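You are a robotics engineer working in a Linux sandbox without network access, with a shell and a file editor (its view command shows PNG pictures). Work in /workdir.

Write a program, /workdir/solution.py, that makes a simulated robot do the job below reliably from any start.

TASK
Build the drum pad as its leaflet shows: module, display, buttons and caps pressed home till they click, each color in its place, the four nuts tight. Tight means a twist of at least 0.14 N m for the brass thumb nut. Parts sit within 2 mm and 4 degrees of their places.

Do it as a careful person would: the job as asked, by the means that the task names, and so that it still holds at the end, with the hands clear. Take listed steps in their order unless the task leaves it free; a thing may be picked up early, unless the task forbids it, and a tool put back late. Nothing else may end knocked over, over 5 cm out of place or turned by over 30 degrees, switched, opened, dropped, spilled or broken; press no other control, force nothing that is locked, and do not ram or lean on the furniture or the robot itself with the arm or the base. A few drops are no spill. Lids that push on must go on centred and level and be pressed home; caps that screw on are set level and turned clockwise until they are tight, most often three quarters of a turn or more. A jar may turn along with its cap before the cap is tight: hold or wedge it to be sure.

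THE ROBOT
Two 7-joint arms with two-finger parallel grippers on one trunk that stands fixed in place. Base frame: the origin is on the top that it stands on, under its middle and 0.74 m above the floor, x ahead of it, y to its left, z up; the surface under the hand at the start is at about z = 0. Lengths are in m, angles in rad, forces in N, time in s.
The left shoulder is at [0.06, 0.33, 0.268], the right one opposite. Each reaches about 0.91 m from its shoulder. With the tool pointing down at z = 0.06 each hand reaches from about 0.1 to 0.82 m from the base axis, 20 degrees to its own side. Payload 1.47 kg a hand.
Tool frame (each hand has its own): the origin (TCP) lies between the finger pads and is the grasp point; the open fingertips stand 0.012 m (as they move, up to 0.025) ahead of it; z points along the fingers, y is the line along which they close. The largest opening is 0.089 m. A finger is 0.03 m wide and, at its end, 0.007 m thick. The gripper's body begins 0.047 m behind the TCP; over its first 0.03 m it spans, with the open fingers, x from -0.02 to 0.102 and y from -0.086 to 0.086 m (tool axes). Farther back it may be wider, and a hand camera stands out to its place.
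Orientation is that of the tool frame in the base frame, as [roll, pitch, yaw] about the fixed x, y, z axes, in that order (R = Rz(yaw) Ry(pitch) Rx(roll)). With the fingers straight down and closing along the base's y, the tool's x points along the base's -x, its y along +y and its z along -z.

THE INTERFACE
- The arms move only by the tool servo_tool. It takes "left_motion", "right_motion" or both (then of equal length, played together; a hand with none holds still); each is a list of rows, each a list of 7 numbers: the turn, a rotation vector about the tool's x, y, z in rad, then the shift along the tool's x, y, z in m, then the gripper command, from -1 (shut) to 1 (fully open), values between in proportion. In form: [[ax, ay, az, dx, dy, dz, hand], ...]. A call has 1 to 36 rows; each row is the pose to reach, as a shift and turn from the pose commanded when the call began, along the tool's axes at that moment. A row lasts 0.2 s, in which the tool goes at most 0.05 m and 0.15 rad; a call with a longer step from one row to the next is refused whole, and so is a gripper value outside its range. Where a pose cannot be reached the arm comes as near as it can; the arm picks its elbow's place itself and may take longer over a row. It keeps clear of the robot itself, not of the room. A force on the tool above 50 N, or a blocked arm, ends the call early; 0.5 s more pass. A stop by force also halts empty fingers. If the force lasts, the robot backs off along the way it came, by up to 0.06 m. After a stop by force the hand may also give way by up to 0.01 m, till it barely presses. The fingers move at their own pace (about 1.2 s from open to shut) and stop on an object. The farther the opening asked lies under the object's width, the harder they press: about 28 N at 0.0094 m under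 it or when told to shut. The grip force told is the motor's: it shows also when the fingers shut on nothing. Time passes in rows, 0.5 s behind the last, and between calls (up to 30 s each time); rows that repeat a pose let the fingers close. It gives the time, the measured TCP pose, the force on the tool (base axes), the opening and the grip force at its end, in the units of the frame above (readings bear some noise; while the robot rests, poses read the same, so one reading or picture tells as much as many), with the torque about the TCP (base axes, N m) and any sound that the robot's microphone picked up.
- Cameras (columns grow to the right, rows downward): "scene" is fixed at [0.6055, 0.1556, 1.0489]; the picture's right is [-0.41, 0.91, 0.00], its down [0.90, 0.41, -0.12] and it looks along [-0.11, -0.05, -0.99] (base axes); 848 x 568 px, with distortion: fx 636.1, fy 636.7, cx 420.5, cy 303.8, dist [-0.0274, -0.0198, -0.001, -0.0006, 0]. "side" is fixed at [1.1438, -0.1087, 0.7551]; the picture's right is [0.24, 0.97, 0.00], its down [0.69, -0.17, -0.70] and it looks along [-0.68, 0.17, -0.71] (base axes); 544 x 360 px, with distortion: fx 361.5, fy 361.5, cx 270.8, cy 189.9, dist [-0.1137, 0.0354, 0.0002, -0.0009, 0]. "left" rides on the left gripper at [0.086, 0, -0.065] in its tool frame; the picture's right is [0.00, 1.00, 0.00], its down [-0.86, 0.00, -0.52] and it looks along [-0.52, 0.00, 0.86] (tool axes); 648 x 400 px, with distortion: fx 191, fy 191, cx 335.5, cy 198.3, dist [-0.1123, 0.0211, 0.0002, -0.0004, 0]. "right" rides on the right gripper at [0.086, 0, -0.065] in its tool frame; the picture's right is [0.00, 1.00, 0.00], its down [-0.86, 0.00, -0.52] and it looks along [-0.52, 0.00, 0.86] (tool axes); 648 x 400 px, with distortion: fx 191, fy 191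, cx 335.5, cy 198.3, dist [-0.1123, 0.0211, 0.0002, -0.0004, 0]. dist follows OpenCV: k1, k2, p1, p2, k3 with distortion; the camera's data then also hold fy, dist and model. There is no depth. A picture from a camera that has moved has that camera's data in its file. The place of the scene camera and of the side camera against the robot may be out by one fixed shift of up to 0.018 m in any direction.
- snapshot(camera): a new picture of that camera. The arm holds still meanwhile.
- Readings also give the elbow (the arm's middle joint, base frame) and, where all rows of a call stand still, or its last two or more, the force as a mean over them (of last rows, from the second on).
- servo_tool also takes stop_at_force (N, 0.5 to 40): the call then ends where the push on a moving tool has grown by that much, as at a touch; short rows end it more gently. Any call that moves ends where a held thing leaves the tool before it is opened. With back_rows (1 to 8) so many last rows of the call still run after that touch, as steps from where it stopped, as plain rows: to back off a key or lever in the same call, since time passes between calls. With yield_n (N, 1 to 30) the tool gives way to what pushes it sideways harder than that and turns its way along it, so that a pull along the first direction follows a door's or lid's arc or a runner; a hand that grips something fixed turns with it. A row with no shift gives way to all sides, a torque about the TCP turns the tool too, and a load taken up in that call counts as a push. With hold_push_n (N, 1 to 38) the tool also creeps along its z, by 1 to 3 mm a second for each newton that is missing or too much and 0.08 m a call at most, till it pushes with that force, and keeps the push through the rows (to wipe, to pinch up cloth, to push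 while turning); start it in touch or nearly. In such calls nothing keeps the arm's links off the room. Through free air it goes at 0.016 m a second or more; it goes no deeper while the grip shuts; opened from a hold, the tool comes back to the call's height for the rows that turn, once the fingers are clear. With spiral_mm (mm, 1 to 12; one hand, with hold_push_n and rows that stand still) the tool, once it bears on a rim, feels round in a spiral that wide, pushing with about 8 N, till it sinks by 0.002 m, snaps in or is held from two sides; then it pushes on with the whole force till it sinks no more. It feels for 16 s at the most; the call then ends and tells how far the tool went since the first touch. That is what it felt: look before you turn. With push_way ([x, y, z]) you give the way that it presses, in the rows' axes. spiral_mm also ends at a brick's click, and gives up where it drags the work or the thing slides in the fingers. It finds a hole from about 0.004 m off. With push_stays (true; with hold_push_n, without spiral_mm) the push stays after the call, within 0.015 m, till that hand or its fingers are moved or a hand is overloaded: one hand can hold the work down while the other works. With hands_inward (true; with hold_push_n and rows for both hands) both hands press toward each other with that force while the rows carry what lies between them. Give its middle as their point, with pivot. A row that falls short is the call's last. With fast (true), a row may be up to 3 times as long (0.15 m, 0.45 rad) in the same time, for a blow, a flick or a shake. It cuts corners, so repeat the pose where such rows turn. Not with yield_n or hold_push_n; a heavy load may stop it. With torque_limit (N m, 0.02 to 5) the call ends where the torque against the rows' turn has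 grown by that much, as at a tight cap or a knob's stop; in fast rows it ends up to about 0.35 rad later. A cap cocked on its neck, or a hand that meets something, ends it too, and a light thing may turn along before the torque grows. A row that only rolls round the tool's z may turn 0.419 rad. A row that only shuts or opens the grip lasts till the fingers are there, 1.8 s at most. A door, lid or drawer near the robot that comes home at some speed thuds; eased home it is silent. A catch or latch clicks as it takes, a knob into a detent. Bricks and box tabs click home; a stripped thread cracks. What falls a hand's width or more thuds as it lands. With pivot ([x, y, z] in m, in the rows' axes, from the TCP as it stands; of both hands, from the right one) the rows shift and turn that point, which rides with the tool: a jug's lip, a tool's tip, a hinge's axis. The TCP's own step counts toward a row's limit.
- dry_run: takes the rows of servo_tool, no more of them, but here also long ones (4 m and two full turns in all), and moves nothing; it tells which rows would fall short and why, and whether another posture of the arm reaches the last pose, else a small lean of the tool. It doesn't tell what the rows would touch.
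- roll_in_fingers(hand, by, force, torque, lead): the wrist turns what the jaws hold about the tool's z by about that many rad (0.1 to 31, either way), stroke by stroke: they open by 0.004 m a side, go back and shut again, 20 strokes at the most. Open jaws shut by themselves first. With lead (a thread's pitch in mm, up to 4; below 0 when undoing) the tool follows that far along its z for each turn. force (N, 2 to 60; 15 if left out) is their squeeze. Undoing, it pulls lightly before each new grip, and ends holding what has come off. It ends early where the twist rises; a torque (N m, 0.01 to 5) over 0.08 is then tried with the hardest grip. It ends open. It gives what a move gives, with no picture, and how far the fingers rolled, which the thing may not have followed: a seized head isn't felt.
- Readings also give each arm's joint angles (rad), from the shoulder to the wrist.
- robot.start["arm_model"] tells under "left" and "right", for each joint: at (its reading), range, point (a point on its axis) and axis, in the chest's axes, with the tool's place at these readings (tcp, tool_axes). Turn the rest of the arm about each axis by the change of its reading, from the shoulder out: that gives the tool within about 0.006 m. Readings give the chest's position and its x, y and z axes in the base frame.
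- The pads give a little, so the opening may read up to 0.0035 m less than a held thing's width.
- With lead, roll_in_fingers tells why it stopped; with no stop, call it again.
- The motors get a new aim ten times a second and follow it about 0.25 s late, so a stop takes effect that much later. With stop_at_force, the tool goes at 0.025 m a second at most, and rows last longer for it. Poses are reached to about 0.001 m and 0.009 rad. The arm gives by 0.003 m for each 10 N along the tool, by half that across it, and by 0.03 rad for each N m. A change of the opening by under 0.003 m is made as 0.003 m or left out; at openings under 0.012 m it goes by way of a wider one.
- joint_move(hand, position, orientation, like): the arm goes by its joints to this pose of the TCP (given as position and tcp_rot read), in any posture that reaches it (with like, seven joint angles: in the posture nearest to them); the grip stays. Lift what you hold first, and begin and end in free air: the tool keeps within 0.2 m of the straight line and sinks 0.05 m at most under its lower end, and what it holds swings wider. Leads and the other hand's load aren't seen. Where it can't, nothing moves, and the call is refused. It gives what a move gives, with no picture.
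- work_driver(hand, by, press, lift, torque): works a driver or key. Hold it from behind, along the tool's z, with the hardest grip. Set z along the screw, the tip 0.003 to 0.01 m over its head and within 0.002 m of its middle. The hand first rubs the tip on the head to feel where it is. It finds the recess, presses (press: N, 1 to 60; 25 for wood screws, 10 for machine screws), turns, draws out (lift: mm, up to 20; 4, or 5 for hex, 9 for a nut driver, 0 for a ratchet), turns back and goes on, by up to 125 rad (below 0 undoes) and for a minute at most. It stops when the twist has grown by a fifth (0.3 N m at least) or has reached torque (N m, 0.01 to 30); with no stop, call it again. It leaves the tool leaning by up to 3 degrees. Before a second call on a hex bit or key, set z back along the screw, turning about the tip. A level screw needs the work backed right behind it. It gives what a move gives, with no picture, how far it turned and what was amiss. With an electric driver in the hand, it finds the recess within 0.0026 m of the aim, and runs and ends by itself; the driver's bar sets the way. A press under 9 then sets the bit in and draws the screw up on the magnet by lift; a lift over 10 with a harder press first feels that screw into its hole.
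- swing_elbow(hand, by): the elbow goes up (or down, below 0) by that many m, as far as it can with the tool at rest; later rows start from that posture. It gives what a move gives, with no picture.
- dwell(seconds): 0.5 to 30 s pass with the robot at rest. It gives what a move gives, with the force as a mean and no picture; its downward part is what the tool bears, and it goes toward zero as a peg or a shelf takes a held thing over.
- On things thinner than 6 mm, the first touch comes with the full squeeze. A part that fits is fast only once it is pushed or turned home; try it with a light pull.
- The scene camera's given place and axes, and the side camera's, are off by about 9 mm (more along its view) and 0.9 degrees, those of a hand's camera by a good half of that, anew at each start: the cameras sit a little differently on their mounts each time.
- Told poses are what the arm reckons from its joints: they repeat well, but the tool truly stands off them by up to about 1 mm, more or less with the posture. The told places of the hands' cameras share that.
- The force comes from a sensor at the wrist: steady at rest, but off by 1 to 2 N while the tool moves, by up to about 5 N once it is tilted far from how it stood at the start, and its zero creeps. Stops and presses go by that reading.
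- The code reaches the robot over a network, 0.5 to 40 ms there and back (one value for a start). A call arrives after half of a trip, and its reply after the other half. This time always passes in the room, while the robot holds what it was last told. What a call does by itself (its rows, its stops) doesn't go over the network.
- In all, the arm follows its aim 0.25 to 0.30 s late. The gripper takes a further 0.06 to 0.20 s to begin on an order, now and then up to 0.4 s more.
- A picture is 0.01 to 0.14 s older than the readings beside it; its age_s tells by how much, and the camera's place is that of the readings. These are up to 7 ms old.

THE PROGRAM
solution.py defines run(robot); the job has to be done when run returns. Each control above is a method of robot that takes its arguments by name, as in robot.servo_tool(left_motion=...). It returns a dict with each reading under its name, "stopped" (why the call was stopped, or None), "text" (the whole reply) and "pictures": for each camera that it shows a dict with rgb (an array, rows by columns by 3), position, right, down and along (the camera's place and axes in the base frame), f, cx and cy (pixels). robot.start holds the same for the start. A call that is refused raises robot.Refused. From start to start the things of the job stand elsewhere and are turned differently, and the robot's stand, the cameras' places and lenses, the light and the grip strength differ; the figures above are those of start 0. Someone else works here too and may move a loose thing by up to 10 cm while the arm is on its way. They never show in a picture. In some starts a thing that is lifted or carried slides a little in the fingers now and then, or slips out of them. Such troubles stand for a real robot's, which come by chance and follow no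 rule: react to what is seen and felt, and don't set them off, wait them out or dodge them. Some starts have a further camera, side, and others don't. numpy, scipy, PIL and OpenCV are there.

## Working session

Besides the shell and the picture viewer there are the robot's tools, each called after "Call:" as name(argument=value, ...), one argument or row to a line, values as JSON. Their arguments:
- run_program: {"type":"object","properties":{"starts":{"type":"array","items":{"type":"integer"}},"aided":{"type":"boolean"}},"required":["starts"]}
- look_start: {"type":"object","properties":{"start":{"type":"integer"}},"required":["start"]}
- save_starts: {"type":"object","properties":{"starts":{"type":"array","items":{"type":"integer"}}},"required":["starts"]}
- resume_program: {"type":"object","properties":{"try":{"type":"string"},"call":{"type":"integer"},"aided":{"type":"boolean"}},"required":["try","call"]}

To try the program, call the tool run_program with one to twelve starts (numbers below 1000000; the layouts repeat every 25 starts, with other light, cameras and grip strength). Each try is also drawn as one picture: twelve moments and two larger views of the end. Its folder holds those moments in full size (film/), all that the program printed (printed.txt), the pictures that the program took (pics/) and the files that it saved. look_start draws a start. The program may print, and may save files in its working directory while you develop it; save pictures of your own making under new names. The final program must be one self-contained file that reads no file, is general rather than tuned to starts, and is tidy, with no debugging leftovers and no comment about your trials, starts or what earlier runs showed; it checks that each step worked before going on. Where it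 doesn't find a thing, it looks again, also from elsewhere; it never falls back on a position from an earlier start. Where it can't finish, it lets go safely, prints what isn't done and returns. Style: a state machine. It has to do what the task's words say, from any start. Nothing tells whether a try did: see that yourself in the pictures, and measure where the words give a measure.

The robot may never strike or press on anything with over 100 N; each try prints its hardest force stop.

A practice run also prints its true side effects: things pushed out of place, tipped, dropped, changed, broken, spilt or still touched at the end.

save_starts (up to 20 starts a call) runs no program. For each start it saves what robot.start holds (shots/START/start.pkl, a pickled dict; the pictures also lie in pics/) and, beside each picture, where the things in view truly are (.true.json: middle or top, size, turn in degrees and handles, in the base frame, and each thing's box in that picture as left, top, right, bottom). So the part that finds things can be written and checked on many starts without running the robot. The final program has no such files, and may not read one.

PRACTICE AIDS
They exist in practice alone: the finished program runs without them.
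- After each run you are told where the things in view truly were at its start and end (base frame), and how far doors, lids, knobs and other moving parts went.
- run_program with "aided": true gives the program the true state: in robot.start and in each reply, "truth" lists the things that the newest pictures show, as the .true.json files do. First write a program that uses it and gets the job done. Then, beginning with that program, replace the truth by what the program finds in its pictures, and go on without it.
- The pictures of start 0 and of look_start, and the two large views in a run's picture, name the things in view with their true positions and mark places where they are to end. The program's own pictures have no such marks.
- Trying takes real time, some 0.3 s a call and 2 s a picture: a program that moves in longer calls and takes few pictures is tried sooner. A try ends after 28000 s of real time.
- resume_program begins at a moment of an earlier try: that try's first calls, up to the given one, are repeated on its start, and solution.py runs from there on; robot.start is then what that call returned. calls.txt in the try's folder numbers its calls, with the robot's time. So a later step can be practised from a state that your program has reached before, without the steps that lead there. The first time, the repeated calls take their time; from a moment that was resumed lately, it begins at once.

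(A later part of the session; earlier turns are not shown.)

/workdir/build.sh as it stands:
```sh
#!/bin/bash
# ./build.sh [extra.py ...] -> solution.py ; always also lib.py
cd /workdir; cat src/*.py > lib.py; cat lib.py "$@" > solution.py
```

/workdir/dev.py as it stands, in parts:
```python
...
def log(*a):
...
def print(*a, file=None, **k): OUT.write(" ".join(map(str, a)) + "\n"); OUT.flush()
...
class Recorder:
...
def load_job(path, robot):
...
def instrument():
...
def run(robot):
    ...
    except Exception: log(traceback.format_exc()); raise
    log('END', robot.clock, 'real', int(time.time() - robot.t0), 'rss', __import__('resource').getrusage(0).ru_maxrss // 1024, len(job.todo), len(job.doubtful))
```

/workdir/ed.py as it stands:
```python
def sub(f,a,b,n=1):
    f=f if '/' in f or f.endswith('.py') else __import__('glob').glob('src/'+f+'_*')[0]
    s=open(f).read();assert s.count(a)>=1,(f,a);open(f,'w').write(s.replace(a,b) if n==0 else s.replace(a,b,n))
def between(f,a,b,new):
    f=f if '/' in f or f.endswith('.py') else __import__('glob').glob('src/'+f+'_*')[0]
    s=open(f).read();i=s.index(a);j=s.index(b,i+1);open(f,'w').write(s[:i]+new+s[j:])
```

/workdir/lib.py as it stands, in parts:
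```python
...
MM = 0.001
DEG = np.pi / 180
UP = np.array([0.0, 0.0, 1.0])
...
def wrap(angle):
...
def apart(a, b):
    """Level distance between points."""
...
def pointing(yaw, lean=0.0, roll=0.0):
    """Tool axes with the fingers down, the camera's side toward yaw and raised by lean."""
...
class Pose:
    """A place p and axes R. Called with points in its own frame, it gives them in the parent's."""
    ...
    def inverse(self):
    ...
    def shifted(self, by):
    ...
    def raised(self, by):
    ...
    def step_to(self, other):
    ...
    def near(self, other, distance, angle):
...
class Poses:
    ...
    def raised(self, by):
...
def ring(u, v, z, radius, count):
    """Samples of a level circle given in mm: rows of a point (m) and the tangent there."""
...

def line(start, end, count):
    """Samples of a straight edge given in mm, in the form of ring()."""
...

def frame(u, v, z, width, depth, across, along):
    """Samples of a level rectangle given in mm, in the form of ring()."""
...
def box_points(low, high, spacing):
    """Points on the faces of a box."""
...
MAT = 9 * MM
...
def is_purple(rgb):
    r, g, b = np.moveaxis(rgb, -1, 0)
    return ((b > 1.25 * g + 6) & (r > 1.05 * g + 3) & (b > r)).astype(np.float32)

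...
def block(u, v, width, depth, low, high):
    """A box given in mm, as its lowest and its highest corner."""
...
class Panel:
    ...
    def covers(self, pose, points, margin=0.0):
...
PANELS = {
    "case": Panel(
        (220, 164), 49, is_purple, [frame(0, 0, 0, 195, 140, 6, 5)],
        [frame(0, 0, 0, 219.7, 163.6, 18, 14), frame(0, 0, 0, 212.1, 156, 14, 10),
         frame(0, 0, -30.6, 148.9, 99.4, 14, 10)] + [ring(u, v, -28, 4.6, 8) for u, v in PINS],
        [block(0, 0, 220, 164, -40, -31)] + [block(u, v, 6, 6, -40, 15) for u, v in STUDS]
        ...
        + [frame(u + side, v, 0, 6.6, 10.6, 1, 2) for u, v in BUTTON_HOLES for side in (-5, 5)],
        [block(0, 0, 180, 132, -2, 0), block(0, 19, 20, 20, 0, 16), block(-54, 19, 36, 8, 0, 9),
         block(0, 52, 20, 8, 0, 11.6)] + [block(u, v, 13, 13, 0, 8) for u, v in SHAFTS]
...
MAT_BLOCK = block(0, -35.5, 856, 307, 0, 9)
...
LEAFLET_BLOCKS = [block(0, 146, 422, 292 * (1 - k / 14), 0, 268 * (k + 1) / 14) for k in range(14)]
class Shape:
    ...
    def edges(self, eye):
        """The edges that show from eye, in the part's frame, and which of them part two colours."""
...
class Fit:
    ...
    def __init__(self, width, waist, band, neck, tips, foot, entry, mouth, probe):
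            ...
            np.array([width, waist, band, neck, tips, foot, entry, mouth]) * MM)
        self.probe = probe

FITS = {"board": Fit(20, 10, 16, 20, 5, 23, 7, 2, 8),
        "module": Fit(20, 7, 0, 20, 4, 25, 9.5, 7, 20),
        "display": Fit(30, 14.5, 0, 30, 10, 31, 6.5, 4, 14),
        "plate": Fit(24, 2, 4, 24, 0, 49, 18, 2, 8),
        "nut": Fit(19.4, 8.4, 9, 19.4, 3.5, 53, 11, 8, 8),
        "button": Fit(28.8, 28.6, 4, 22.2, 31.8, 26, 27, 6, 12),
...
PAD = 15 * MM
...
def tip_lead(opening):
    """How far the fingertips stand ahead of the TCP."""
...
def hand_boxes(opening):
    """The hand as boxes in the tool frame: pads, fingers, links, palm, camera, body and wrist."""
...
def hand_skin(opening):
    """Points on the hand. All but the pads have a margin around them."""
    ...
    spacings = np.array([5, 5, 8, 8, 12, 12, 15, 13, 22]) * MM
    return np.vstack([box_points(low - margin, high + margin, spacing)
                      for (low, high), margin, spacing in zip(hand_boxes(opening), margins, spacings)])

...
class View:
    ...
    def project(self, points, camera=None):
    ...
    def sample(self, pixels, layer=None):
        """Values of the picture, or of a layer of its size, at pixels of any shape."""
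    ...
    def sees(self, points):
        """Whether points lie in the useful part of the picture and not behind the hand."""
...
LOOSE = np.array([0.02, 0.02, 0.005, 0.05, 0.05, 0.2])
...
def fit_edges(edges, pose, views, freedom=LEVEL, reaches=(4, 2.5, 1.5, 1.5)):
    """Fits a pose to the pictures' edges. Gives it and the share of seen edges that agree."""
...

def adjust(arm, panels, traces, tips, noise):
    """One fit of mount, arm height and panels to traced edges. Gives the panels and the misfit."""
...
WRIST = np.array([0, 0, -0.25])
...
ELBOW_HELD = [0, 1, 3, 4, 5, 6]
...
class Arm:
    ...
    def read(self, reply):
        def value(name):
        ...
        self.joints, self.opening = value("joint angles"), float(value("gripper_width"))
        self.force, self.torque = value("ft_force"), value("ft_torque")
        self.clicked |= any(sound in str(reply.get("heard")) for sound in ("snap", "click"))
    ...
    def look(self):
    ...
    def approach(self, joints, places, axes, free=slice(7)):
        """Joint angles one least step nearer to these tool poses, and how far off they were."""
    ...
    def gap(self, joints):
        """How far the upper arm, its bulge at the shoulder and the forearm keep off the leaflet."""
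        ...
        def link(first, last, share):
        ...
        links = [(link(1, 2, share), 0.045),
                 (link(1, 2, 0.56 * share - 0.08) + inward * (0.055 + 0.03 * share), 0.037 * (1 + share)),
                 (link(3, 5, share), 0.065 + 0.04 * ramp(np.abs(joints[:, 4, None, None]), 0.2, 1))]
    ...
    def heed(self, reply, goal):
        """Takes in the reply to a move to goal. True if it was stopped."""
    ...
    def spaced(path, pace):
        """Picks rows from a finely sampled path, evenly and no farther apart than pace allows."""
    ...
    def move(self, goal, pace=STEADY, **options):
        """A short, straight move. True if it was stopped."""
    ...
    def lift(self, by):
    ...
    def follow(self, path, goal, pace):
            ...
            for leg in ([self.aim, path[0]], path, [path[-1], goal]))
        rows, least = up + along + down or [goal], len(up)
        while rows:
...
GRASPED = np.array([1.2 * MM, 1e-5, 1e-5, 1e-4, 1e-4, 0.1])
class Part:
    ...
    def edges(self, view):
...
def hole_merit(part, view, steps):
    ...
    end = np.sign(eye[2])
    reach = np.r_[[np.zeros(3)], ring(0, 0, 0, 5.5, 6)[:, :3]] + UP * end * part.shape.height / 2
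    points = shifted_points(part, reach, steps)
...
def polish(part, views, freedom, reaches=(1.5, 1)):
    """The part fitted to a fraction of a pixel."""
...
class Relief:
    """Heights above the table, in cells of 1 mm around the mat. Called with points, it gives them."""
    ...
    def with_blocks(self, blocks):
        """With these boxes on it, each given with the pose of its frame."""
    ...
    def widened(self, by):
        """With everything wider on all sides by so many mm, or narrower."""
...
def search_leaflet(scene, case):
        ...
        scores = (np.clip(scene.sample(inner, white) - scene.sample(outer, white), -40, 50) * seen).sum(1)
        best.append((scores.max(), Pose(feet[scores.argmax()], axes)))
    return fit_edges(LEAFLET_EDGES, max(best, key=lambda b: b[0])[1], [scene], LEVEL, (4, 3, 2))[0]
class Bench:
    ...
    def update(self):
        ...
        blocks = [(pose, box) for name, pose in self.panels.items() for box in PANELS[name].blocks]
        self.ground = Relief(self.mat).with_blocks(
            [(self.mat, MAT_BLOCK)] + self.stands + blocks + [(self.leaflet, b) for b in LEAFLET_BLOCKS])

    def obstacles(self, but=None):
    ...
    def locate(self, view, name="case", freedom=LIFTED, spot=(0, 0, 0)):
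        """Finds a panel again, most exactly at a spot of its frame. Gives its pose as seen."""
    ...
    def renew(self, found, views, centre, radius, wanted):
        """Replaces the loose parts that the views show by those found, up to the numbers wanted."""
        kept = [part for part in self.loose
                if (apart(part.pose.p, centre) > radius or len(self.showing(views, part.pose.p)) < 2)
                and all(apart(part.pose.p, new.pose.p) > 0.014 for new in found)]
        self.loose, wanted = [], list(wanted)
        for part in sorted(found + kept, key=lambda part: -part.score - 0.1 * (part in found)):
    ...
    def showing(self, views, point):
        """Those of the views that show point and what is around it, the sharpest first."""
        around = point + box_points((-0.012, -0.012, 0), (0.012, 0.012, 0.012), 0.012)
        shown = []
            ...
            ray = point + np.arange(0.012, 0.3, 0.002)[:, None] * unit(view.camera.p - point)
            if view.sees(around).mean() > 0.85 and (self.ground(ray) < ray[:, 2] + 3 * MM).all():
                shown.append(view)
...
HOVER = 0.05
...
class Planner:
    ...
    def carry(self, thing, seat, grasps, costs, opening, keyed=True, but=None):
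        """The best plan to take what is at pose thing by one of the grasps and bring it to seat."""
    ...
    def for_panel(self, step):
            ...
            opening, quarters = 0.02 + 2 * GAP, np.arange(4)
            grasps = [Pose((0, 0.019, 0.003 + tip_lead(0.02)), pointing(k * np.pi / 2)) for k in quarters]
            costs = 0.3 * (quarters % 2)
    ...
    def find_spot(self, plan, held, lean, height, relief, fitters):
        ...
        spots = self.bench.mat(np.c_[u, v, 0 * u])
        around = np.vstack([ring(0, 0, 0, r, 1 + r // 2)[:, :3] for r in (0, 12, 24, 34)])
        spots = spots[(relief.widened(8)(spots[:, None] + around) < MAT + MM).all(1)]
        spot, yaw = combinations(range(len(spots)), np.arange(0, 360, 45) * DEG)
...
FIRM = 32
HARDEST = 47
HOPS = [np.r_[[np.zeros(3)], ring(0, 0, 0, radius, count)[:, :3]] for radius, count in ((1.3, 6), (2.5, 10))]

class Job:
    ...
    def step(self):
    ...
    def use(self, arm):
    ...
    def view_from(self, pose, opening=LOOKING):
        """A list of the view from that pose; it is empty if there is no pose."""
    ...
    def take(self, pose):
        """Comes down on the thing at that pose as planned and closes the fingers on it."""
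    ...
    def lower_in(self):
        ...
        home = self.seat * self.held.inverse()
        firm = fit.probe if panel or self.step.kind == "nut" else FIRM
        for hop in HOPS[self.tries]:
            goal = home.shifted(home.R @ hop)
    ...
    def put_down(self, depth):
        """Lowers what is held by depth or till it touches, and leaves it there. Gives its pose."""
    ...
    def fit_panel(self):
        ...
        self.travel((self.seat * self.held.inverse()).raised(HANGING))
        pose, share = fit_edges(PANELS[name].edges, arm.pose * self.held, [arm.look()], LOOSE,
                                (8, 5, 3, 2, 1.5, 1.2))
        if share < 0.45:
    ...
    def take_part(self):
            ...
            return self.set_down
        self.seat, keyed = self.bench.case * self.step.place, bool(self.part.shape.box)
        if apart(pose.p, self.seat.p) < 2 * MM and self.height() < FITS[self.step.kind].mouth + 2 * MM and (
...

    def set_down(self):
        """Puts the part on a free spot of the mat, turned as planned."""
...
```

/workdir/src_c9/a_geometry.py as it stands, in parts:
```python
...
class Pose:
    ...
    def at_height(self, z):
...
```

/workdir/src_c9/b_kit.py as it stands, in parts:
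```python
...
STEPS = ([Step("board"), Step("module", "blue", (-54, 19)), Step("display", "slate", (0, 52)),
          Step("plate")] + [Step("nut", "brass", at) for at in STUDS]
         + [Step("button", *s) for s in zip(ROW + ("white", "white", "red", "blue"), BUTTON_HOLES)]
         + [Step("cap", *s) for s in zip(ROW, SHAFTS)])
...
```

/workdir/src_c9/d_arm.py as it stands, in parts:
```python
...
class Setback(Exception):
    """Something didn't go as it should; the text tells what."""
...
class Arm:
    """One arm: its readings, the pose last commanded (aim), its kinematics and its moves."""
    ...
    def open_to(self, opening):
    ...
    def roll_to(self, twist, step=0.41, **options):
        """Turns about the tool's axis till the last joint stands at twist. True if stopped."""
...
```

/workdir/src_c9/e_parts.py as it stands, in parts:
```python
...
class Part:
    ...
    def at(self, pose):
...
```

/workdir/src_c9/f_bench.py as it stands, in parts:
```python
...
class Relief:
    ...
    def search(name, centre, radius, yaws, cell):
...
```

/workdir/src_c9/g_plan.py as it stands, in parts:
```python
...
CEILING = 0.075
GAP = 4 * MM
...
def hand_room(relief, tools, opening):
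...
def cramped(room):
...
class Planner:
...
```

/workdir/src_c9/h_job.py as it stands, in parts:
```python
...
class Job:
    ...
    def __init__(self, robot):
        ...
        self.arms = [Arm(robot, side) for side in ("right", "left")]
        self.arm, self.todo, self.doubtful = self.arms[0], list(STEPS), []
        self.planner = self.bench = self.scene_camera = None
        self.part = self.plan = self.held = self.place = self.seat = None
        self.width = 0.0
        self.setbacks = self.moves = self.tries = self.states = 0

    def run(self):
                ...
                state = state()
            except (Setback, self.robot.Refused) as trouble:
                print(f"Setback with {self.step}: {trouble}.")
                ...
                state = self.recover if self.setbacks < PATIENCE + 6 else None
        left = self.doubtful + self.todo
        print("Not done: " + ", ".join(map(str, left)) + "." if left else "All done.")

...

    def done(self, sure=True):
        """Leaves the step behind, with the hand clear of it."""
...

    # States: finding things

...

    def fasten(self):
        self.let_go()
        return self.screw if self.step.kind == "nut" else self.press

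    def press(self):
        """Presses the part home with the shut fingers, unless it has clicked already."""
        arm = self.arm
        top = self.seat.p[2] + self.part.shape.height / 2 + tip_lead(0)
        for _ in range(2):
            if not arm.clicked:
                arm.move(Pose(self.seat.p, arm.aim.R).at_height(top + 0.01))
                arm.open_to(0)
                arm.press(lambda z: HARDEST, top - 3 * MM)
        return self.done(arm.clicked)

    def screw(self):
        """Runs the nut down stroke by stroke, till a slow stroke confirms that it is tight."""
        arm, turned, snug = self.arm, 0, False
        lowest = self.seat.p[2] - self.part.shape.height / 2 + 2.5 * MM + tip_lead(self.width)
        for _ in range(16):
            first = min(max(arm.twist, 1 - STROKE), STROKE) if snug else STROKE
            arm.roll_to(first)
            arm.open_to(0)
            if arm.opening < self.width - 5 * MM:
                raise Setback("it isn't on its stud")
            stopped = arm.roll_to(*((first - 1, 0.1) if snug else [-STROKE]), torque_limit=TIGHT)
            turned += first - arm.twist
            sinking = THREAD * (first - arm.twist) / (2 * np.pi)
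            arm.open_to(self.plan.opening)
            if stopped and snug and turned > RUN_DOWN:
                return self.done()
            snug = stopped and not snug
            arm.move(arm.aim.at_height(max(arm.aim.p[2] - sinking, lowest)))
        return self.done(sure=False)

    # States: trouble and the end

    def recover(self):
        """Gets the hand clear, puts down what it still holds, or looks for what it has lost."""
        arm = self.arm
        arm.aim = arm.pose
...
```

```bash
cd /workdir && PYTHONPATH=. python3 - <<'E'
from ed import *
sub('b','block(0, 19, 20, 20, 0, 16)','block(0, 16, 20, 20, 0, 16)')
sub('g','Pose((0, 0.019, 0.003','Pose((0, 0.016, 0.003')
sub('c','''def adjust(arm,''','''def find_held_panel(name, view, near):
    """The pose of a panel that hangs in the fingers, and the share of its edges that agree."""
    fits = []
    for shift in around(3, 6):
        fits.append(fit_edges(PANELS[name].edges, near.shifted(shift), [view], LOOSE,
                              (8, 5, 3, 2, 1.5, 1.2)))
        if fits[-1][1] > 0.8:
            break
    return max(fits, key=lambda fit: fit[1])


def adjust(arm,''')
sub('a','''def line(start''','''def around(radius, count):
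    """The origin, then points on a level circle about it whose radius is given in mm."""
    return np.r_[[np.zeros(3)], ring(0, 0, 0, radius, count)[:, :3]]


def line(start''')
sub('h','''fit_edges(PANELS[name].edges, arm.pose * self.held, [arm.look()], LOOSE,
                                (8, 5, 3, 2, 1.5, 1.2))''','find_held_panel(name, arm.look(), arm.pose * self.held)')
sub('h','HOPS = [np.r_[[np.zeros(3)], ring(0, 0, 0, radius, count)[:, :3]] for radius, count in ((1.3, 6), (2.5, 10))]','HOPS = (around(1.3, 6), around(2.5, 10))')
sub('e','np.r_[[np.zeros(3)], ring(0, 0, 0, 5.5, 6)[:, :3]] + UP','around(5.5, 6) + UP')
sub('f','''        around = point + box_points(''','''        nearby = point + box_points(''')
sub('f','view.sees(around)','view.sees(nearby)')
sub('g','around = np.vstack([ring(0, 0, 0, r, 1','patch = np.vstack([ring(0, 0, 0, r, 1')
sub('g','spots[:, None] + around)','spots[:, None] + patch)')
sub('d','''(link(1, 2, 0.56 * share - 0.08) + inward * (0.055 + 0.03 * share), 0.037 * (1 + share)),''','''(link(1, 2, 0.565 * share - 0.065) + inward * (0.053 + 0.036 * share),
                  0.044 + 0.031 * share),''')
E
cat > e2.py <<'E'
def run(robot):
    robot = Recorder(robot); instrument()
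    job, name = load_job('/workdir/runs/021_start77/st/171_take_panel.pkl', robot); robot.n = 171
    arm = job.arms[0]; job.use(arm)
    for rep in range(4):
      for side, lean, depth in ((-1,-16,4.5),(-1,-24,7),(-1,28,7.5),(1,-24,7)):
        try:
            axes = pointing(side * np.pi / 2, lean * DEG)
            corner = np.array([0, -8 - depth * side / np.tan(2 * lean * DEG), -depth]) * MM
            g = Pose(corner - axes @ [-np.sign(lean) * PAD, 0, tip_lead(0.024)], axes)
            P = job.planner
            job.plan = P.carry(job.bench.panels['plate'], job.bench.case * job.step.place, [g], np.zeros(1), 0.032)
            if not job.plan or job.plan.arm is not arm: log('RES', side, lean, 'no plan'); continue
            view, = job.view_from(job.plan.pick.raised(HOVER), 0.032)
            job.bench.locate(view, 'plate')
            job.plan = P.carry(job.bench.panels['plate'], job.bench.case * job.step.place, [g], np.zeros(1), 0.032)
            job.take(job.bench.panels['plate'])
            home = arm.aim
            arm.lift(0.053); arm.move(arm.aim.shifted([0, 0.06, 0])); arm.move(home.raised(0.053))
            pose, share = find_held_panel('plate', arm.look(), arm.pose * job.held)
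            log('RES', side, lean, depth, 'cost %.1f share %.2f w %.1f' % (job.plan.cost, share, arm.opening / MM), ((arm.pose * job.held).step_to(pose) * [1e3, 1e3, 1e3, 57, 57, 57]).round(1))
            job.put_down(0.055)
        except Setback as e:
            log('RES', side, lean, depth, e); job.held = None; arm.aim = arm.pose; arm.lift(0.03)
E
./build.sh dev.py e2.py; grep -n "around" lib.py | cut -c1-140
```

```text
168:def around(radius, count):
367:    width is what the fingers span on a band around the height waist, and neck what they span when
445:    """Points on the hand. All but the pads have a margin around them."""
642:    for shift in around(3, 6):
1037:    around = cv2.medianBlur(view.rgb[..., 2].astype(np.uint8), 91 if view.arm else 61)
1038:    gleam = np.log((rgb[..., 2] + 6) / (around + 6.0))
1074:    reach = around(5.5, 6) + UP * end * part.shape.height / 2
1173:    """How deep a dark ring shows on the near side of the part's top, as around a nut's collar."""
1284:    """Heights above the table, in cells of 1 mm around the mat. Called with points, it gives them."""
1353:    """The pose of the leaflet's foot. It stands behind the case and is whiter than what's around."""
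1452:        """Those of the views that show point and what is around it, the sharpest first."""
1775:HOPS = (around(1.3, 6), around(2.5, 10))
1865:        """Brings the map up to date around centre. Gives the nearest part for this step there."""
1899:        """Lowers what is held into its seat, trying around the place if need be. True if it went in."""
```

Call:
resume_program(
  try="021_start77",
  call=171,
  aided=true,
)

```text
start 77: the program ran to its end; ended at 374 s after 109 calls; force stops 0; side effects: none; picture: runs/022_start77/film.png
truly, at the start (base frame, m): encoder board middle [0.193, 0.087, 0.045], turned 135.0 degrees; face plate middle [0.619, -0.315, 0.025], turned 135.0 degrees; controller module middle [0.528, -0.209, 0.016], turned -133.0 degrees; round display middle [0.663, -0.045, 0.015], turned 73.0 degrees; brass thumb nut middle [0.65, -0.144, 0.016], turned 130.0 degrees; brass thumb nut middle [0.612, -0.103, 0.016], turned -19.0 degrees; brass thumb nut middle [0.454, 0.065, 0.016], turned -151.0 degrees; brass thumb nut middle [0.484, 0.167, 0.007], turned -117.0 degrees; arcade button middle [0.315, 0.107, 0.022], turned 84.0 degrees; arcade button middle [0.311, 0.247, 0.028], turned 135.0 degrees; arcade button middle [0.223, 0.244, 0.028], turned 135.0 degrees; arcade button middle [0.603, -0.013, 0.022], turned 70.0 degrees; arcade button middle [0.269, 0.29, 0.028], turned 135.0 degrees; arcade button middle [0.286, 0.201, 0.023], turned 24.0 degrees; arcade button middle [0.34, 0.046, 0.022], turned -78.0 degrees; arcade button middle [0.372, 0.183, 0.023], turned 179.0 degrees
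truly, at the end (base frame, m): encoder board middle [0.422, -0.089, 0.045], turned 135.0 degrees; face plate middle [0.624, -0.317, 0.025], turned 134.0 degrees; controller module middle [0.447, -0.14, 0.033], turned 135.0 degrees; round display middle [0.385, -0.126, 0.041], turned 135.0 degrees; brass thumb nut middle [0.65, -0.143, 0.016], turned 131.0 degrees; brass thumb nut middle [0.613, -0.103, 0.016], turned -19.0 degrees; brass thumb nut middle [0.454, 0.065, 0.016], turned -151.0 degrees; brass thumb nut middle [0.484, 0.167, 0.007], turned -117.0 degrees; arcade button middle [0.315, 0.107, 0.022], turned 84.0 degrees; arcade button middle [0.311, 0.248, 0.028], turned 135.0 degrees; arcade button middle [0.223, 0.244, 0.028], turned 135.0 degrees; arcade button middle [0.603, -0.013, 0.022], turned 70.0 degrees; arcade button middle [0.269, 0.29, 0.028], turned 135.0 degrees; arcade button middle [0.287, 0.201, 0.023], turned 24.0 degrees; arcade button middle [0.341, 0.046, 0.022], turned -78.0 degrees; arcade button middle [0.372, 0.183, 0.023], turned 179.0 degrees
```

```bash
cd /workdir && grep "RES" runs/022_start77/out.txt
```

```text
RES -1 -16 4.5 it left the fingers
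RES -1 -24 7 it left the fingers
RES -1 28 no plan
RES 1 -24 no plan
RES -1 -16 4.5 cost 14.7 share 0.94 w 23.5 [ 0.3 -0.  -1.6  2.4 -2.6 -0.1]
RES -1 -24 7 cost 28.6 share 0.87 w 23.5 [ 0.6  0.1  0.5 -0.  -0.  -0. ]
RES -1 28 no plan
RES 1 -24 no plan
RES -1 -16 4.5 cost 14.9 share 0.92 w 23.5 [-0.  -0.4  0.5 -0.   0.1 -0.1]
RES -1 -24 7 cost 28.6 share 0.88 w 23.5 [ 1.   0.4  0.4 -0.  -0.2  0.1]
RES -1 28 no plan
RES 1 -24 no plan
RES -1 -16 4.5 cost 15.1 share 0.88 w 23.5 [ 0.1 -0.3  0.4  0.2 -0.1 -0.1]
RES -1 -24 7 cost 29.1 share 0.90 w 23.5 [ 0.7  0.2  0.3  0.1  0.1 -0.2]
RES -1 28 no plan
RES 1 -24 no plan
```

```bash
cd /workdir
PYTHONPATH=. python3 - <<'E'
from ed import *
sub('e','''    around = cv2.medianBlur(view.rgb[..., 2].astype(np.uint8), 91 if view.arm else 61)
    gleam = np.log((rgb[..., 2] + 6) / (around + 6.0))''','''    backdrop = cv2.medianBlur(view.rgb[..., 2].astype(np.uint8), 91 if view.arm else 61)
    gleam = np.log((rgb[..., 2] + 6) / (backdrop + 6.0))''')
sub('h','self.arm, self.todo, self.doubtful = self.arms[0], list(STEPS), []','self.arm, self.todo = self.arms[0], list(STEPS)')
sub('h','self.width = 0.0\n','self.width = self.turned = 0.0\n')
sub('h','except (Setback, self.robot.Refused) as trouble:','except (Setback, self.robot.Refused, ValueError) as trouble:')
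sub('h','''        left = self.doubtful + self.todo
        print("Not done: " + ", ".join(map(str, left)) + "." if left else "All done.")''','''        print(f"Not done: {', '.join(map(str, self.todo))}." if self.todo else "All done.")''')
between('h','    def done(self','    # States: finding','''    def done(self):
        """Leaves the step behind, with the hand clear of it."""
        self.arm.lift(0.035)
        if self.step.kind not in PANELS:
            self.bench.loose.remove(self.part)
            self.bench.fitted.append(self.part.at(self.place))
        self.todo.pop(0)
        self.setbacks = self.moves = self.states = self.turned = 0
        self.part = None
        return self.choose

''')
between('h','    def fasten(self)','    # States: trouble','''    def fasten(self):
        """Leaves the part in its seat, where it counts as loose till it has clicked or is tight."""
        self.let_go()
        self.part = self.part.at(self.seat)
        self.bench.loose.append(self.part)
        return self.screw if self.step.kind == "nut" else self.press

    def press(self):
        """Presses the part home with the shut fingers, unless it has clicked already."""
        arm = self.arm
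        top = self.seat.p[2] + self.part.shape.height / 2 + tip_lead(0)
        for _ in range(2):
            if not arm.clicked:
                arm.move(Pose(self.seat.p, arm.aim.R).at_height(top + 0.01))
                arm.open_to(0)
                arm.press(lambda z: HARDEST, top - 3 * MM)
        if not arm.clicked:
            raise Setback("it doesn't click home")
        return self.done()

    def screw(self):
        """Runs the nut down stroke by stroke, till a slow stroke confirms that it is tight."""
        arm, snug = self.arm, False
        lowest = self.seat.p[2] - self.part.shape.height / 2 + 2.5 * MM + tip_lead(self.width)
        for _ in range(16):
            first = min(max(arm.twist, 1 - STROKE), STROKE) if snug else STROKE
            arm.roll_to(first)
            arm.open_to(0)
            if arm.opening < self.width - 5 * MM:
                raise Setback("it isn't on its stud")
            stopped = arm.roll_to(*((first - 1, 0.1) if snug else [-STROKE]), torque_limit=TIGHT)
            self.turned += first - arm.twist
            sinking = THREAD * (first - arm.twist) / (2 * np.pi)
            arm.open_to(self.plan.opening)
            if stopped and snug and self.turned > RUN_DOWN:
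                return self.done()
            snug = stopped and not snug
            arm.move(arm.aim.at_height(max(arm.aim.p[2] - sinking, lowest)))
        raise Setback("it doesn't get tight")

''')
sub('dev.py',", len(job.todo), len(job.doubtful))",", len(job.todo))")
E
./build.sh; awk 'length>105{print FILENAME": "FNR": "length}' src/*.py | wc -l;  awk 'length>100{n++}END{print n}' src/*.py
cat > t67.py <<'E'
import re,glob,collections,numpy as np
# forces at click, where; nut turns
R=collections.defaultdict(list)
for d in sorted(glob.glob('runs/01[89]_start*')+glob.glob('runs/021_start*')):
    st='';F=[];turn=0
    for l in open(d+'/out.txt'):
        if l.startswith('STATE'):w=l.split();st=w[3];kind=w[6] if w[5] not in('board','plate') else w[5];F=[]
        m=re.search(r' F \[(\S+), (\S+), (\S+)\]',l)
        if m:F.append(float(m[3]))
        if m and 'heard' in l and ('snap' in l or 'click' in l):R[kind,st].append((max(F[-3:]),d[-2:]))
for k,v in sorted(R.items()):print(k,len(v),np.percentile([x[0] for x in v],[0,25,50,75,100]).round(0),sorted(v)[-3:])
E
python3 t67.py
```

```text
13
47
('button', 'fit_part') 228 [15. 23. 26. 28. 32.] [(31.3, '52'), (31.3, '71'), (31.8, '74')]
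('button', 'press') 4 [28. 30. 30. 31. 33.] [(30.1, '77'), (30.7, '84'), (32.6, '73')]
('cap', 'fit_part') 88 [12. 19. 21. 23. 26.] [(24.4, '50'), (24.5, '67'), (26.0, '57')]
('cap', 'press') 22 [23. 25. 29. 31. 34.] [(31.1, '84'), (31.8, '65'), (33.9, '92')]
('display', 'fit_part') 26 [13. 22. 26. 28. 30.] [(29.5, '58'), (29.5, '71'), (30.2, '74')]
('display', 'press') 4 [31. 32. 33. 34. 34.] [(32.1, '55'), (33.5, '56'), (34.5, '77')]
('module', 'fit_part') 29 [14. 16. 22. 28. 31.] [(29.6, '60'), (29.8, '77'), (30.7, '56')]
('module', 'press') 1 [20. 20. 20. 20. 20.] [(20.5, '67')]
```

```bash
cd /workdir && awk 'length>100{print substr(FILENAME,5,1)":"FNR": "$0}' src/*.py; cat > unused.py <<'E'
import ast,re,sys
s=open('lib.py').read();t=ast.parse(s)
names=set()
for n in ast.walk(t):
    if isinstance(n,(ast.FunctionDef,ast.ClassDef)):names.add(n.name)
    if isinstance(n,ast.Name) and isinstance(n.ctx,ast.Store):names.add(n.id)
    if isinstance(n,ast.Attribute) and isinstance(n.ctx,ast.Store):names.add(n.attr)
    if isinstance(n,ast.alias):names.add(n.asname or n.name)
loads={n.id for n in ast.walk(t) if isinstance(n,ast.Name) and isinstance(n.ctx,ast.Load)}|{n.attr for n in ast.walk(t) if isinstance(n,ast.Attribute) and isinstance(n.ctx,ast.Load)}
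print('never read',sorted(n for n in names-loads if not n.startswith('__')))
top={n.name for n in t.body if isinstance(n,(ast.FunctionDef,ast.ClassDef))}
for f in ast.walk(t):
    if isinstance(f,ast.FunctionDef):
        st={n.id for n in ast.walk(f) if isinstance(n,ast.Name) and isinstance(n.ctx,ast.Store)}|{a.arg for a in f.args.args}
        ld={n.id for n in ast.walk(f) if isinstance(n,ast.Name) and isinstance(n.ctx,ast.Load)}
        if st-ld-{'_','self'}:print(f.name,'unused',st-ld-{'_','self'})
        if st&top:print(f.name,'shadows',st&top)
E
python3 unused.py
```

```text
b:29:     return np.array([(u - width / 2, v - depth / 2, low), (u + width / 2, v + depth / 2, high)]) * MM
b:70:         (220, 164), 27, is_charcoal, [frame(0, 0, 0, 195, 150, 6, 5), frame(0, 0, 0, 100, 55, 4, 0)],
b:95:         drums = [(radius, max(low, bevel), min(high, height - bevel)) for radius, low, high in drums]
b:155:     they hold it for fitting, with their tips at the height tips. foot is its seat's height above the
b:156:     table. It meets its seat entry above that, and has found its way in if probe takes it below mouth.
b:160:         self.width, self.waist, self.band, self.neck, self.tips, self.foot, self.entry, self.mouth = (
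b:184:         return f"the {self.kind}" if self.kind in PANELS else f"the {self.colour} {self.kind} at {self.at}"
b:236:                       for (low, high), margin, spacing in zip(hand_boxes(opening), margins, spacings)])
d:104:         return np.min([(np.linalg.norm(middle[:, :, None] - self.leaflet_top, axis=3) - radius).min((1, 2))
d:121:             joints, error = self.approach(joints, tools.p + (tools.R - axes) @ WRIST, axes, ELBOW_HELD)
d:130:         """A way round the shoulder to goal. With ease, the arm is drawn in and righted on the way."""
d:159:         if self.heed(self.robot.joint_move(hand=self.side, position=(self.aim.p - self.bias).tolist(),
d:160:                                            orientation=angles.tolist(), like=joints.tolist()), self.aim):
d:194:         """How many of the rows can be run before the elbow sinks to one side or nears the leaflet."""
d:213:             scores.append(np.where(possible, np.minimum(self.gap(joints), 0.03) - 0.01 * np.abs(swing), -1))
d:222:         """Goes up to a path, along it and down to goal. On the path it rights the elbow as needed."""
d:224:             [] if all(pose.near(leg[0], 0.1 * MM, 0.001) for pose in leg) else self.spaced(leg, pace) + leg[-1:]
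e:206:     return polish(fit, views, 2 * GRASPED, (6, 4, 2.5, 1.5, 1) if part.shape.box else (4, 2.5, 1.5, 1)).pose
f:6:     """Heights above the table, in cells of 1 mm around the mat. Called with points, it gives them."""
f:65:     edges = np.vstack([placed(PANELS[name].edges, case.inverse() * panels[name]) for name in panels])
f:75:     """The pose of the leaflet's foot. It stands behind the case and is whiter than what's around."""
f:83:         inner, outer = (scene.project(feet[:, None] + (points + k * inward) @ axes.T) for k in (1, -1))
f:85:         scores = (np.clip(scene.sample(inner, white) - scene.sample(outer, white), -40, 50) * seen).sum(1)
f:96:         self.stands = [(panels[name].at_height(0), box) for name in panels for box in PANELS[name].stand]
f:110:             [(self.mat, MAT_BLOCK)] + self.stands + blocks + [(self.leaflet, b) for b in LEAFLET_BLOCKS])
f:127:         return edges[(self.obstacles().widened(2)(rays) < rays[..., 2] + MM).all(0)], top, places[top]
f:159:                 if (apart(part.pose.p, centre) > radius or len(self.showing(views, part.pose.p)) < 2)
f:194:             taken = any(part.colour == colour and np.linalg.norm(part.skin - point, axis=1).min() < 0.009
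f:198:             if (taken or apart(point, centre) > radius + 0.02 or abs(u) > 0.58 or not -0.26 < v < 0.24
g:54:         easy &= (wrist[..., 2] > relief.widened(12)(wrist)).all((1, 2)) & (gap > 0) & (clear > 0.105)
g:58:                 + 0.08 * np.abs(joints - arm.joints)[:, [0, 4, 6]].sum(1) + 0.4 * np.abs(joints[:, 4]))
g:71:         skin = np.vstack([load] + [hand_skin(round(w, 3)) for w in np.linspace(arm.opening, arm.grip, 3)])
g:76:             rises = (np.maximum(relief.widened(12)(points) + 0.015, CEILING) - points[..., 2]).max(1)
g:127:             grasps = [Pose((0, 0.016, 0.003 + tip_lead(0.02)), pointing(k * np.pi / 2)) for k in quarters]
g:134:                 grasps.append(Pose(corner - axes @ [-np.sign(lean) * PAD, 0, tip_lead(0.024)], axes))
g:154:             plan = self.carry(Pose.flat(part.pose.p, part.pose.yaw), seat, grasps, np.zeros(len(grasps)),
g:192:             cost[widths == width] += cramped(hand_room(relief, tools[widths == width], width + 2 * GAP))
g:210:                         for arm, cost in zip(self.arms, costs) for k in np.flatnonzero(cost + extra < 99)]
g:218:                 self.find_spot(plan, part.at(tools[k].inverse() * part.pose), lean, height, relief, fitters)
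g:223:         """The neighbour that can be taken out of the part's way most easily, and the plan for it."""
g:224:         plans = {self.staging(other, self.bench.obstacles(other), []): other for other in self.bench.loose
g:232:         height = -(np.vstack([held.skin, hand_skin(round(opening, 3))]) @ pointing(0, lean)[2]).min()
h:137:         """Lowers what is held into its seat, trying around the place if need be. True if it went in."""
h:147:             arm.press(lambda z: firm if z < home.p[2] + fit.mouth else fit.probe, home.p[2] - 2 * MM)
h:219:                 not PANELS["case"].covers(self.bench.case, part.pose.p), part.pose.tilt - part.score))
h:241:         self.use(plan.arm if plan else min(self.arms, key=lambda a: abs(apart(point, a.shoulder) - 0.45)))
h:310:         if apart(pose.p, self.seat.p) < 2 * MM and self.height() < FITS[self.step.kind].mouth + 2 * MM and (
never read ['_', 'torque']
is_charcoal unused {'r', 'b'}
```

```bash
cd /workdir && cp lib.py lib_before_wrap.py && PYTHONPATH=. python3 - <<'E'
from ed import *
sub('b','''    r, g, b = np.moveaxis(rgb, -1, 0)
    return ((np.ptp(rgb, axis=-1) < 0.3 * g + 6)''','''    g = rgb[..., 1]
    return ((np.ptp(rgb, axis=-1) < 0.3 * g + 6)''')
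sub('b','''np.array([(u - width / 2, v - depth / 2, low), (u + width / 2, v + depth / 2, high)]) * MM''','''np.array([(u - width / 2, v - depth / 2, low),
                     (u + width / 2, v + depth / 2, high)]) * MM''')
sub('b','''is_charcoal, [frame(0, 0, 0, 195, 150, 6, 5), frame(0, 0, 0, 100, 55, 4, 0)],''','''is_charcoal,
        [frame(0, 0, 0, 195, 150, 6, 5), frame(0, 0, 0, 100, 55, 4, 0)],''')
sub('b','''min(high, height - bevel)) for radius, low, high in drums]''','''min(high, height - bevel))
                 for radius, low, high in drums]''')
between('b','    width is what the fingers','        self.probe = probe','''    width is what the fingers span on a band around the height waist, and neck what they span when
    they hold it for fitting, with their tips at the height tips. foot is its seat's height above
    the table. It meets its seat entry above that, and has found its way in if the force probe
    takes it below mouth.
    """

    def __init__(self, width, waist, band, neck, tips, foot, entry, mouth, probe):
        self.width, self.waist, self.band = width * MM, waist * MM, band * MM
        self.neck, self.tips = neck * MM, tips * MM
        self.foot, self.entry, self.mouth = foot * MM, entry * MM, mouth * MM
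''')
sub('b','''        return f"the {self.kind}" if self.kind in PANELS else f"the {self.colour} {self.kind} at {self.at}"''','''        return f"the {self.colour} {self.kind} at {self.at}" if self.colour else f"the {self.kind}"''')
sub('b','''    return np.vstack([box_points(low - margin, high + margin, spacing)
                      for (low, high), margin, spacing in zip(hand_boxes(opening), margins, spacings)])''','''    boxes = zip(hand_boxes(opening), margins, spacings)
    return np.vstack([box_points(low - margin, high + margin, spacing)
                      for (low, high), margin, spacing in boxes])''')
sub('d','''        return np.min([(np.linalg.norm(middle[:, :, None] - self.leaflet_top, axis=3) - radius).min((1, 2))
                       for middle, radius in links], 0)''','''        gaps = [np.linalg.norm(middle[:, :, None] - self.leaflet_top, axis=3) - radius
                for middle, radius in links]
        return np.min(gaps, (0, 2, 3))''')
sub('d','''            joints, error = self.approach(joints, tools.p + (tools.R - axes) @ WRIST, axes, ELBOW_HELD)''','''            places = tools.p + (tools.R - axes) @ WRIST
            joints, error = self.approach(joints, places, axes, ELBOW_HELD)''')
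sub('d','With ease, the arm is drawn in and righted on the way.','With ease, the arm is drawn in and righted on it.')
between('d','        if self.heed(self.robot.joint_move','            raise Setback','''        reply = self.robot.joint_move(hand=self.side, position=(self.aim.p - self.bias).tolist(),
                                      orientation=angles.tolist(), like=joints.tolist())
        if self.heed(reply, self.aim):
''')
sub('d','How many of the rows can be run before the elbow sinks to one side or nears the leaflet.','How many of the rows can be run before the elbow sinks aside or nears the leaflet.')
sub('d','''            scores.append(np.where(possible, np.minimum(self.gap(joints), 0.03) - 0.01 * np.abs(swing), -1))''','''            score = np.minimum(self.gap(joints), 0.03) - 0.01 * np.abs(swing)
            scores.append(np.where(possible, score, -1))''')
between('d','        """Goes up to a path','        rows, least = up','''        """Goes up to a path, along it and down to goal, and rights the elbow on it as needed."""
        def rows_of(*leg):
            still = all(pose.near(leg[0], 0.1 * MM, 0.001) for pose in leg)
            return [] if still else self.spaced(leg, pace) + [leg[-1]]

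        up, along, down = rows_of(self.aim, path[0]), rows_of(*path), rows_of(path[-1], goal)
''')
sub('d','''        self.force, self.torque = value("ft_force"), value("ft_torque")''','''        self.force = value("ft_force")''')
sub('e','''    return polish(fit, views, 2 * GRASPED, (6, 4, 2.5, 1.5, 1) if part.shape.box else (4, 2.5, 1.5, 1)).pose''','''    reaches = (6, 4, 2.5, 1.5, 1) if part.shape.box else (4, 2.5, 1.5, 1)
    return polish(fit, views, 2 * GRASPED, reaches).pose''')
sub('f','Heights above the table, in cells of 1 mm around the mat. Called with points, it gives them.','Heights above the table, in cells of 1 mm. Called with points, it gives those there.')
sub('f','''case.inverse() * panels[name]) for name in panels])''','''case.inverse() * pose)
                       for name, pose in panels.items()])''')
sub('f',"The pose of the leaflet's foot. It stands behind the case and is whiter than what's around.","The pose of the leaflet's foot. It stands behind the case, whiter than what's around it.")
between('f','        inner, outer = (scene','        best.append','''        inner, outer = (scene.project(feet[:, None] + (points + side * inward) @ axes.T)
                        for side in (1, -1))
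        seen = scene.sample(inner, scene.clear) & scene.sample(outer, scene.clear)
        contrast = np.clip(scene.sample(inner, white) - scene.sample(outer, white), -40, 50)
        scores = (contrast * seen).sum(1)
''')
sub('f','''box) for name in panels for box in PANELS[name].stand]''','''box)
                       for name in panels for box in PANELS[name].stand]''')
sub('f','''        self.ground = Relief(self.mat).with_blocks(
            [(self.mat, MAT_BLOCK)] + self.stands + blocks + [(self.leaflet, b) for b in LEAFLET_BLOCKS])''','''        blocks += [(self.leaflet, box) for box in LEAFLET_BLOCKS]
        self.ground = Relief(self.mat).with_blocks([(self.mat, MAT_BLOCK)] + self.stands + blocks)''')
sub('f','''        return edges[(self.obstacles().widened(2)(rays) < rays[..., 2] + MM).all(0)], top, places[top]''','''        in_sight = (self.obstacles().widened(2)(rays) < rays[..., 2] + MM).all(0)
        return edges[in_sight], top, places[top]''')
between('f','        kept = [part for part in self.loose','        self.loose, wanted','''        def stays(point):
            unseen = apart(point, centre) > radius or len(self.showing(views, point)) < 2
            return unseen and all(apart(point, new.pose.p) > 0.014 for new in found)

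        kept = [part for part in self.loose if stays(part.pose.p)]
''')
between('f','            taken = any(','                continue','''            taken = any(np.linalg.norm(part.skin - point, axis=1).min() < 0.009
                        for part in found if part.colour == colour)
            built_on = self.ground(point) > MAT + MM or any(
                PANELS[name].covers(pose, point, 4 * MM) for name, pose in self.panels.items())
            on_table = abs(u) <= 0.58 and -0.26 < v < 0.24 and point[2] <= 0.075
            if (taken or not on_table or apart(point, centre) > radius + 0.02
                    or (built_on and colour != lost)):
''')
sub('g','''        easy &= (wrist[..., 2] > relief.widened(12)(wrist)).all((1, 2)) & (gap > 0) & (clear > 0.105)''','''        easy &= (wrist[..., 2] > relief.widened(12)(wrist)).all((1, 2))
        easy &= (gap > 0) & (clear > 0.105)''')
sub('g','''.sum(1) + 0.4 * np.abs(joints[:, 4]))''','''.sum(1)
                + 0.4 * np.abs(joints[:, 4]))''')
sub('g','''        skin = np.vstack([load] + [hand_skin(round(w, 3)) for w in np.linspace(arm.opening, arm.grip, 3)])''','''        openings = np.linspace(arm.opening, arm.grip, 3)
        skin = np.vstack([load] + [hand_skin(round(opening, 3)) for opening in openings])''')
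sub('g','''            rises = (np.maximum(relief.widened(12)(points) + 0.015, CEILING) - points[..., 2]).max(1)''','''            lowest = np.maximum(relief.widened(12)(points) + 0.015, CEILING)
            rises = (lowest - points[..., 2]).max(1)''')
sub('g','''            grasps = [Pose((0, 0.016, 0.003 + tip_lead(0.02)), pointing(k * np.pi / 2)) for k in quarters]''','''            chip = (0, 0.016, 0.003 + tip_lead(0.02))
            grasps = [Pose(chip, pointing(k * np.pi / 2)) for k in quarters]''')
sub('g','''                grasps.append(Pose(corner - axes @ [-np.sign(lean) * PAD, 0, tip_lead(0.024)], axes))''','''                tip = (-np.sign(lean) * PAD, 0, tip_lead(0.024))
                grasps.append(Pose(corner - axes @ tip, axes))''')
sub('g','''seat, grasps, np.zeros(len(grasps)),
                              opening, bool(part.shape.box), part)''','''seat, grasps,
                              np.zeros(len(grasps)), opening, bool(part.shape.box), part)''')
sub('g','''            cost[widths == width] += cramped(hand_room(relief, tools[widths == width], width + 2 * GAP))''','''            these = widths == width
            cost[these] += cramped(hand_room(relief, tools[these], width + 2 * GAP))''')
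sub('g','''                        for arm, cost in zip(self.arms, costs) for k in np.flatnonzero(cost + extra < 99)]''','''                        for arm, cost in zip(self.arms, costs)
                        for k in np.flatnonzero(cost + extra < 99)]''')
sub('g','''                self.find_spot(plan, part.at(tools[k].inverse() * part.pose), lean, height, relief, fitters)''','''                held = part.at(tools[k].inverse() * part.pose)
                self.find_spot(plan, held, lean, height, relief, fitters)''')
sub('g',"The neighbour that can be taken out of the part's way most easily, and the plan for it.","The neighbour that is most easily taken out of the part's way, and the plan for that.")
sub('g',''': other for other in self.bench.loose
''',''': other
                 for other in self.bench.loose
''')
sub('g','''        height = -(np.vstack([held.skin, hand_skin(round(opening, 3))]) @ pointing(0, lean)[2]).min()''','''        skin = np.vstack([held.skin, hand_skin(round(opening, 3))])
        height = -(skin @ pointing(0, lean)[2]).min()''')
sub('h',"Lowers what is held into its seat, trying around the place if need be. True if it went in.","Lowers what is held into its seat, trying around it if need be. True if it went in.")
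sub('h','''            arm.press(lambda z: firm if z < home.p[2] + fit.mouth else fit.probe, home.p[2] - 2 * MM)''','''            arm.press(lambda z: firm if z < mouth else fit.probe, home.p[2] - 2 * MM)''')
sub('h','''        firm = fit.probe if panel or self.step.kind == "nut" else FIRM
''','''        mouth = home.p[2] + fit.mouth
        firm = fit.probe if panel or self.step.kind == "nut" else FIRM
''')
sub('h','''self.bench.case, part.pose.p), part.pose.tilt - part.score))''','''self.bench.case, part.pose.p),
                part.pose.tilt - part.score))''')
sub('h','''        self.use(plan.arm if plan else min(self.arms, key=lambda a: abs(apart(point, a.shoulder) - 0.45)))''','''        handy = min(self.arms, key=lambda arm: abs(apart(point, arm.shoulder) - 0.45))
        self.use(plan.arm if plan else handy)''')
between('h','        self.seat, keyed = self','    def set_down','''        self.seat = self.bench.case * self.step.place
        centred = apart(pose.p, self.seat.p) < 2 * MM
        aligned = not self.part.shape.box or abs(wrap(pose.yaw - self.seat.yaw)) < 3 * DEG
        sunk = self.height() < FITS[self.step.kind].mouth + 2 * MM
        return self.fasten if centred and aligned and sunk else self.fit_part

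''')
E
./build.sh; awk 'length>100{print substr(FILENAME,5,1)":"FNR": "$0}' src/*.py; python3 unused.py; tail -c 200 src/g_plan.py | cat -A | tail -4; grep -n -B3 "^# ----" lib.py | grep -v "^--\|# --" | head -70 | tr '\n' '|' | cut -c1-1500; head -30 t11.py; head -5 t58.py
```

```text
never read ['_']
$
def cheapest(plans):$
    return min((plan for plan in plans if plan and np.isfinite(plan.cost)),$
               key=lambda plan: plan.cost, default=None)$
14-from scipy import ndimage|15-from scipy.spatial.transform import Rotation|16-|18-# Geometry|211-    return x|212-|213-|215-# The kit. Its frames have u to the right and v upward in the leaflet's view from above.|409-         + [Step("cap", *s) for s in zip(ROW, SHAFTS)])|410-|411-|413-# The hand|455-                      for (low, high), margin, spacing in boxes])|456-|457-|459-# Pictures|697-    return panels, misfit|698-|699-|701-# The arms|992-            self.go_by_joints(joints)|993-|994-|996-# Finding the small parts|1289-    return best|1290-|1291-|1293-# What stands on the table|1508-        return [part for part in kept[len(self.fitted):] if apart(part.pose.p, centre) < radius]|1509-|1510-|1512-# Planning|1791-def cheapest(plans):|1792-    return min((plan for plan in plans if plan and np.isfinite(plan.cost)),|1793-               key=lambda plan: plan.cost, default=None)|1795-# The job|
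# offline planner test on the detected parts
from t5 import *
def desc(p):
    if not p:return 'NONE'
    a=pointing_angles(p.pick.R);b=pointing_angles(p.put.R)
    return '%s %s c%.1f pick(l%d r%d) put(l%d R%.2f)'%(p.arm.side[0],'FIT' if p.final else 'stage',p.cost,a[1]/DEG,a[2]/DEG,b[1]/DEG,apart(p.put.p,p.arm.shoulder))
def simulate(B,arms,verbose=True):
    P=Planner(B,arms);tot=0
    for a in arms:a.joints=a.postures(Poses.of(a.home))[0][0];a.aim=a.home
    for st in STEPS:
        t0=time.time()
        if st.kind in PANELS:
            p=P.for_panel(st)
            if verbose or not p or p.cost>5:print(' ',st,desc(p))
            B.mounted[st.kind]=st.place;B.update();continue
        c=[q for q in B.loose if (q.kind,q.colour)==(st.kind,st.colour)]
        if not c:print('  missing',st);continue
        part=c[0];txt='  %s tilt %d R(%.2f %.2f) z%.0f: '%(st,part.pose.tilt/DEG,*[apart(part.pose.p,a.shoulder) for a in arms],part.skin[:,2].min()/MM);bad=False
        for k in range(5):
            p=P.for_part(part,st,k);txt+=desc(p)+' | '
            bad|=not p or p.cost>(6 if p.final else 13 if part.pose.tilt<140*DEG else 33)
            if not p or p.final:break
            tot+=1
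            pose=p.put*p.pick.inverse()*part.pose
            if pose.tilt<45*DEG:pose=Pose.flat(pose.p,pose.yaw)
            else:pose=Pose(pose.p,turn(UP*heading(pose.axis))@turn([0,(84 if part.kind=='button' else 90)*DEG,0]))
            part.pose=pose.at_height(MAT+part.shape.depth(pose.R))
        B.loose.remove(part);B.fitted.append(part.at(st.place))
        if verbose or bad:print(txt,'%.1fs'%(time.time()-t0))
    print('  moves',tot)
# kinematic replay of recorded travels through the present follow()
from jb import *
import time
class Mock:
    class Refused(Exception):pass
```

```bash
cd /workdir && printf '\n\n' >> src/g_plan.py && ./lg 21 70 | grep -n "take_part\|inspect" | grep "^[0-9]*:#" | awk -F: '{print $2}' | cut -c1-70 | awk 'NR<16 || NR>44' 
```

```text
#56 98.0 inspect the blue module at (-54, 19)
#63 108.1 take_part the blue module at (-54, 19)
#78 129.8 inspect the slate display at (0, 52)
#85 139.7 take_part the slate display at (0, 52)
#122 195.7 inspect the brass nut at (-100, -72)
#129 207.4 take_part the brass nut at (-100, -72)
#191 311.8 inspect the brass nut at (100, 72)
#195 316.1 inspect the brass nut at (100, 72)
#204 329.7 take_part the brass nut at (100, 72)
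#264 437.9 inspect the brass nut at (100, -72)
#270 444.1 take_part the brass nut at (100, -72)
#337 556.8 inspect the brass nut at (-100, 72)
#346 568.9 take_part the brass nut at (-100, 72)
#407 670.8 inspect the red button at (-72, -8)
#413 677.4 take_part the red button at (-72, -8)
#798 1186.4 take_part the yellow cap at (-38, 52)
#814 1208.2 inspect the green cap at (38, 52)
#818 1213.2 take_part the green cap at (38, 52)
#835 1235.3 inspect the blue cap at (72, 52)
#839 1241.7 take_part the blue cap at (72, 52)
```

```bash
cd /workdir && cat > e2.py <<'E'
def run(robot):
    global FIRM, HARDEST
    c = robot.start['clock']
    n = {108: 63, 207: 129, 677: 413, 1213: 818}[int(c)]
    robot = Recorder(robot); instrument()
    job, name = load_job('/workdir/runs/021_start70/st/%d_take_part.pkl' % n, robot); robot.n = n
    job.turned = 0; job.planner = Planner(job.bench, job.arms)
    left = len(job.todo) - (2 if n == 63 else 1)
    def stop(job, name):
        global FIRM, HARDEST
        FIRM, HARDEST = (32, 47) if job.setbacks else (10, 10)
        return len(job.todo) <= left
    globals()['STOP'] = stop
    f = Arm.open_to
    def open_to(arm, w):
        f(arm, w)
        if w > 0 and job.turned > 22 and not job.setbacks: raise Setback('made up')
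    Arm.open_to = open_to
    job.survey = getattr(job, name); job.run()
E
./build.sh dev.py e2.py
```

```text
(no output)
```

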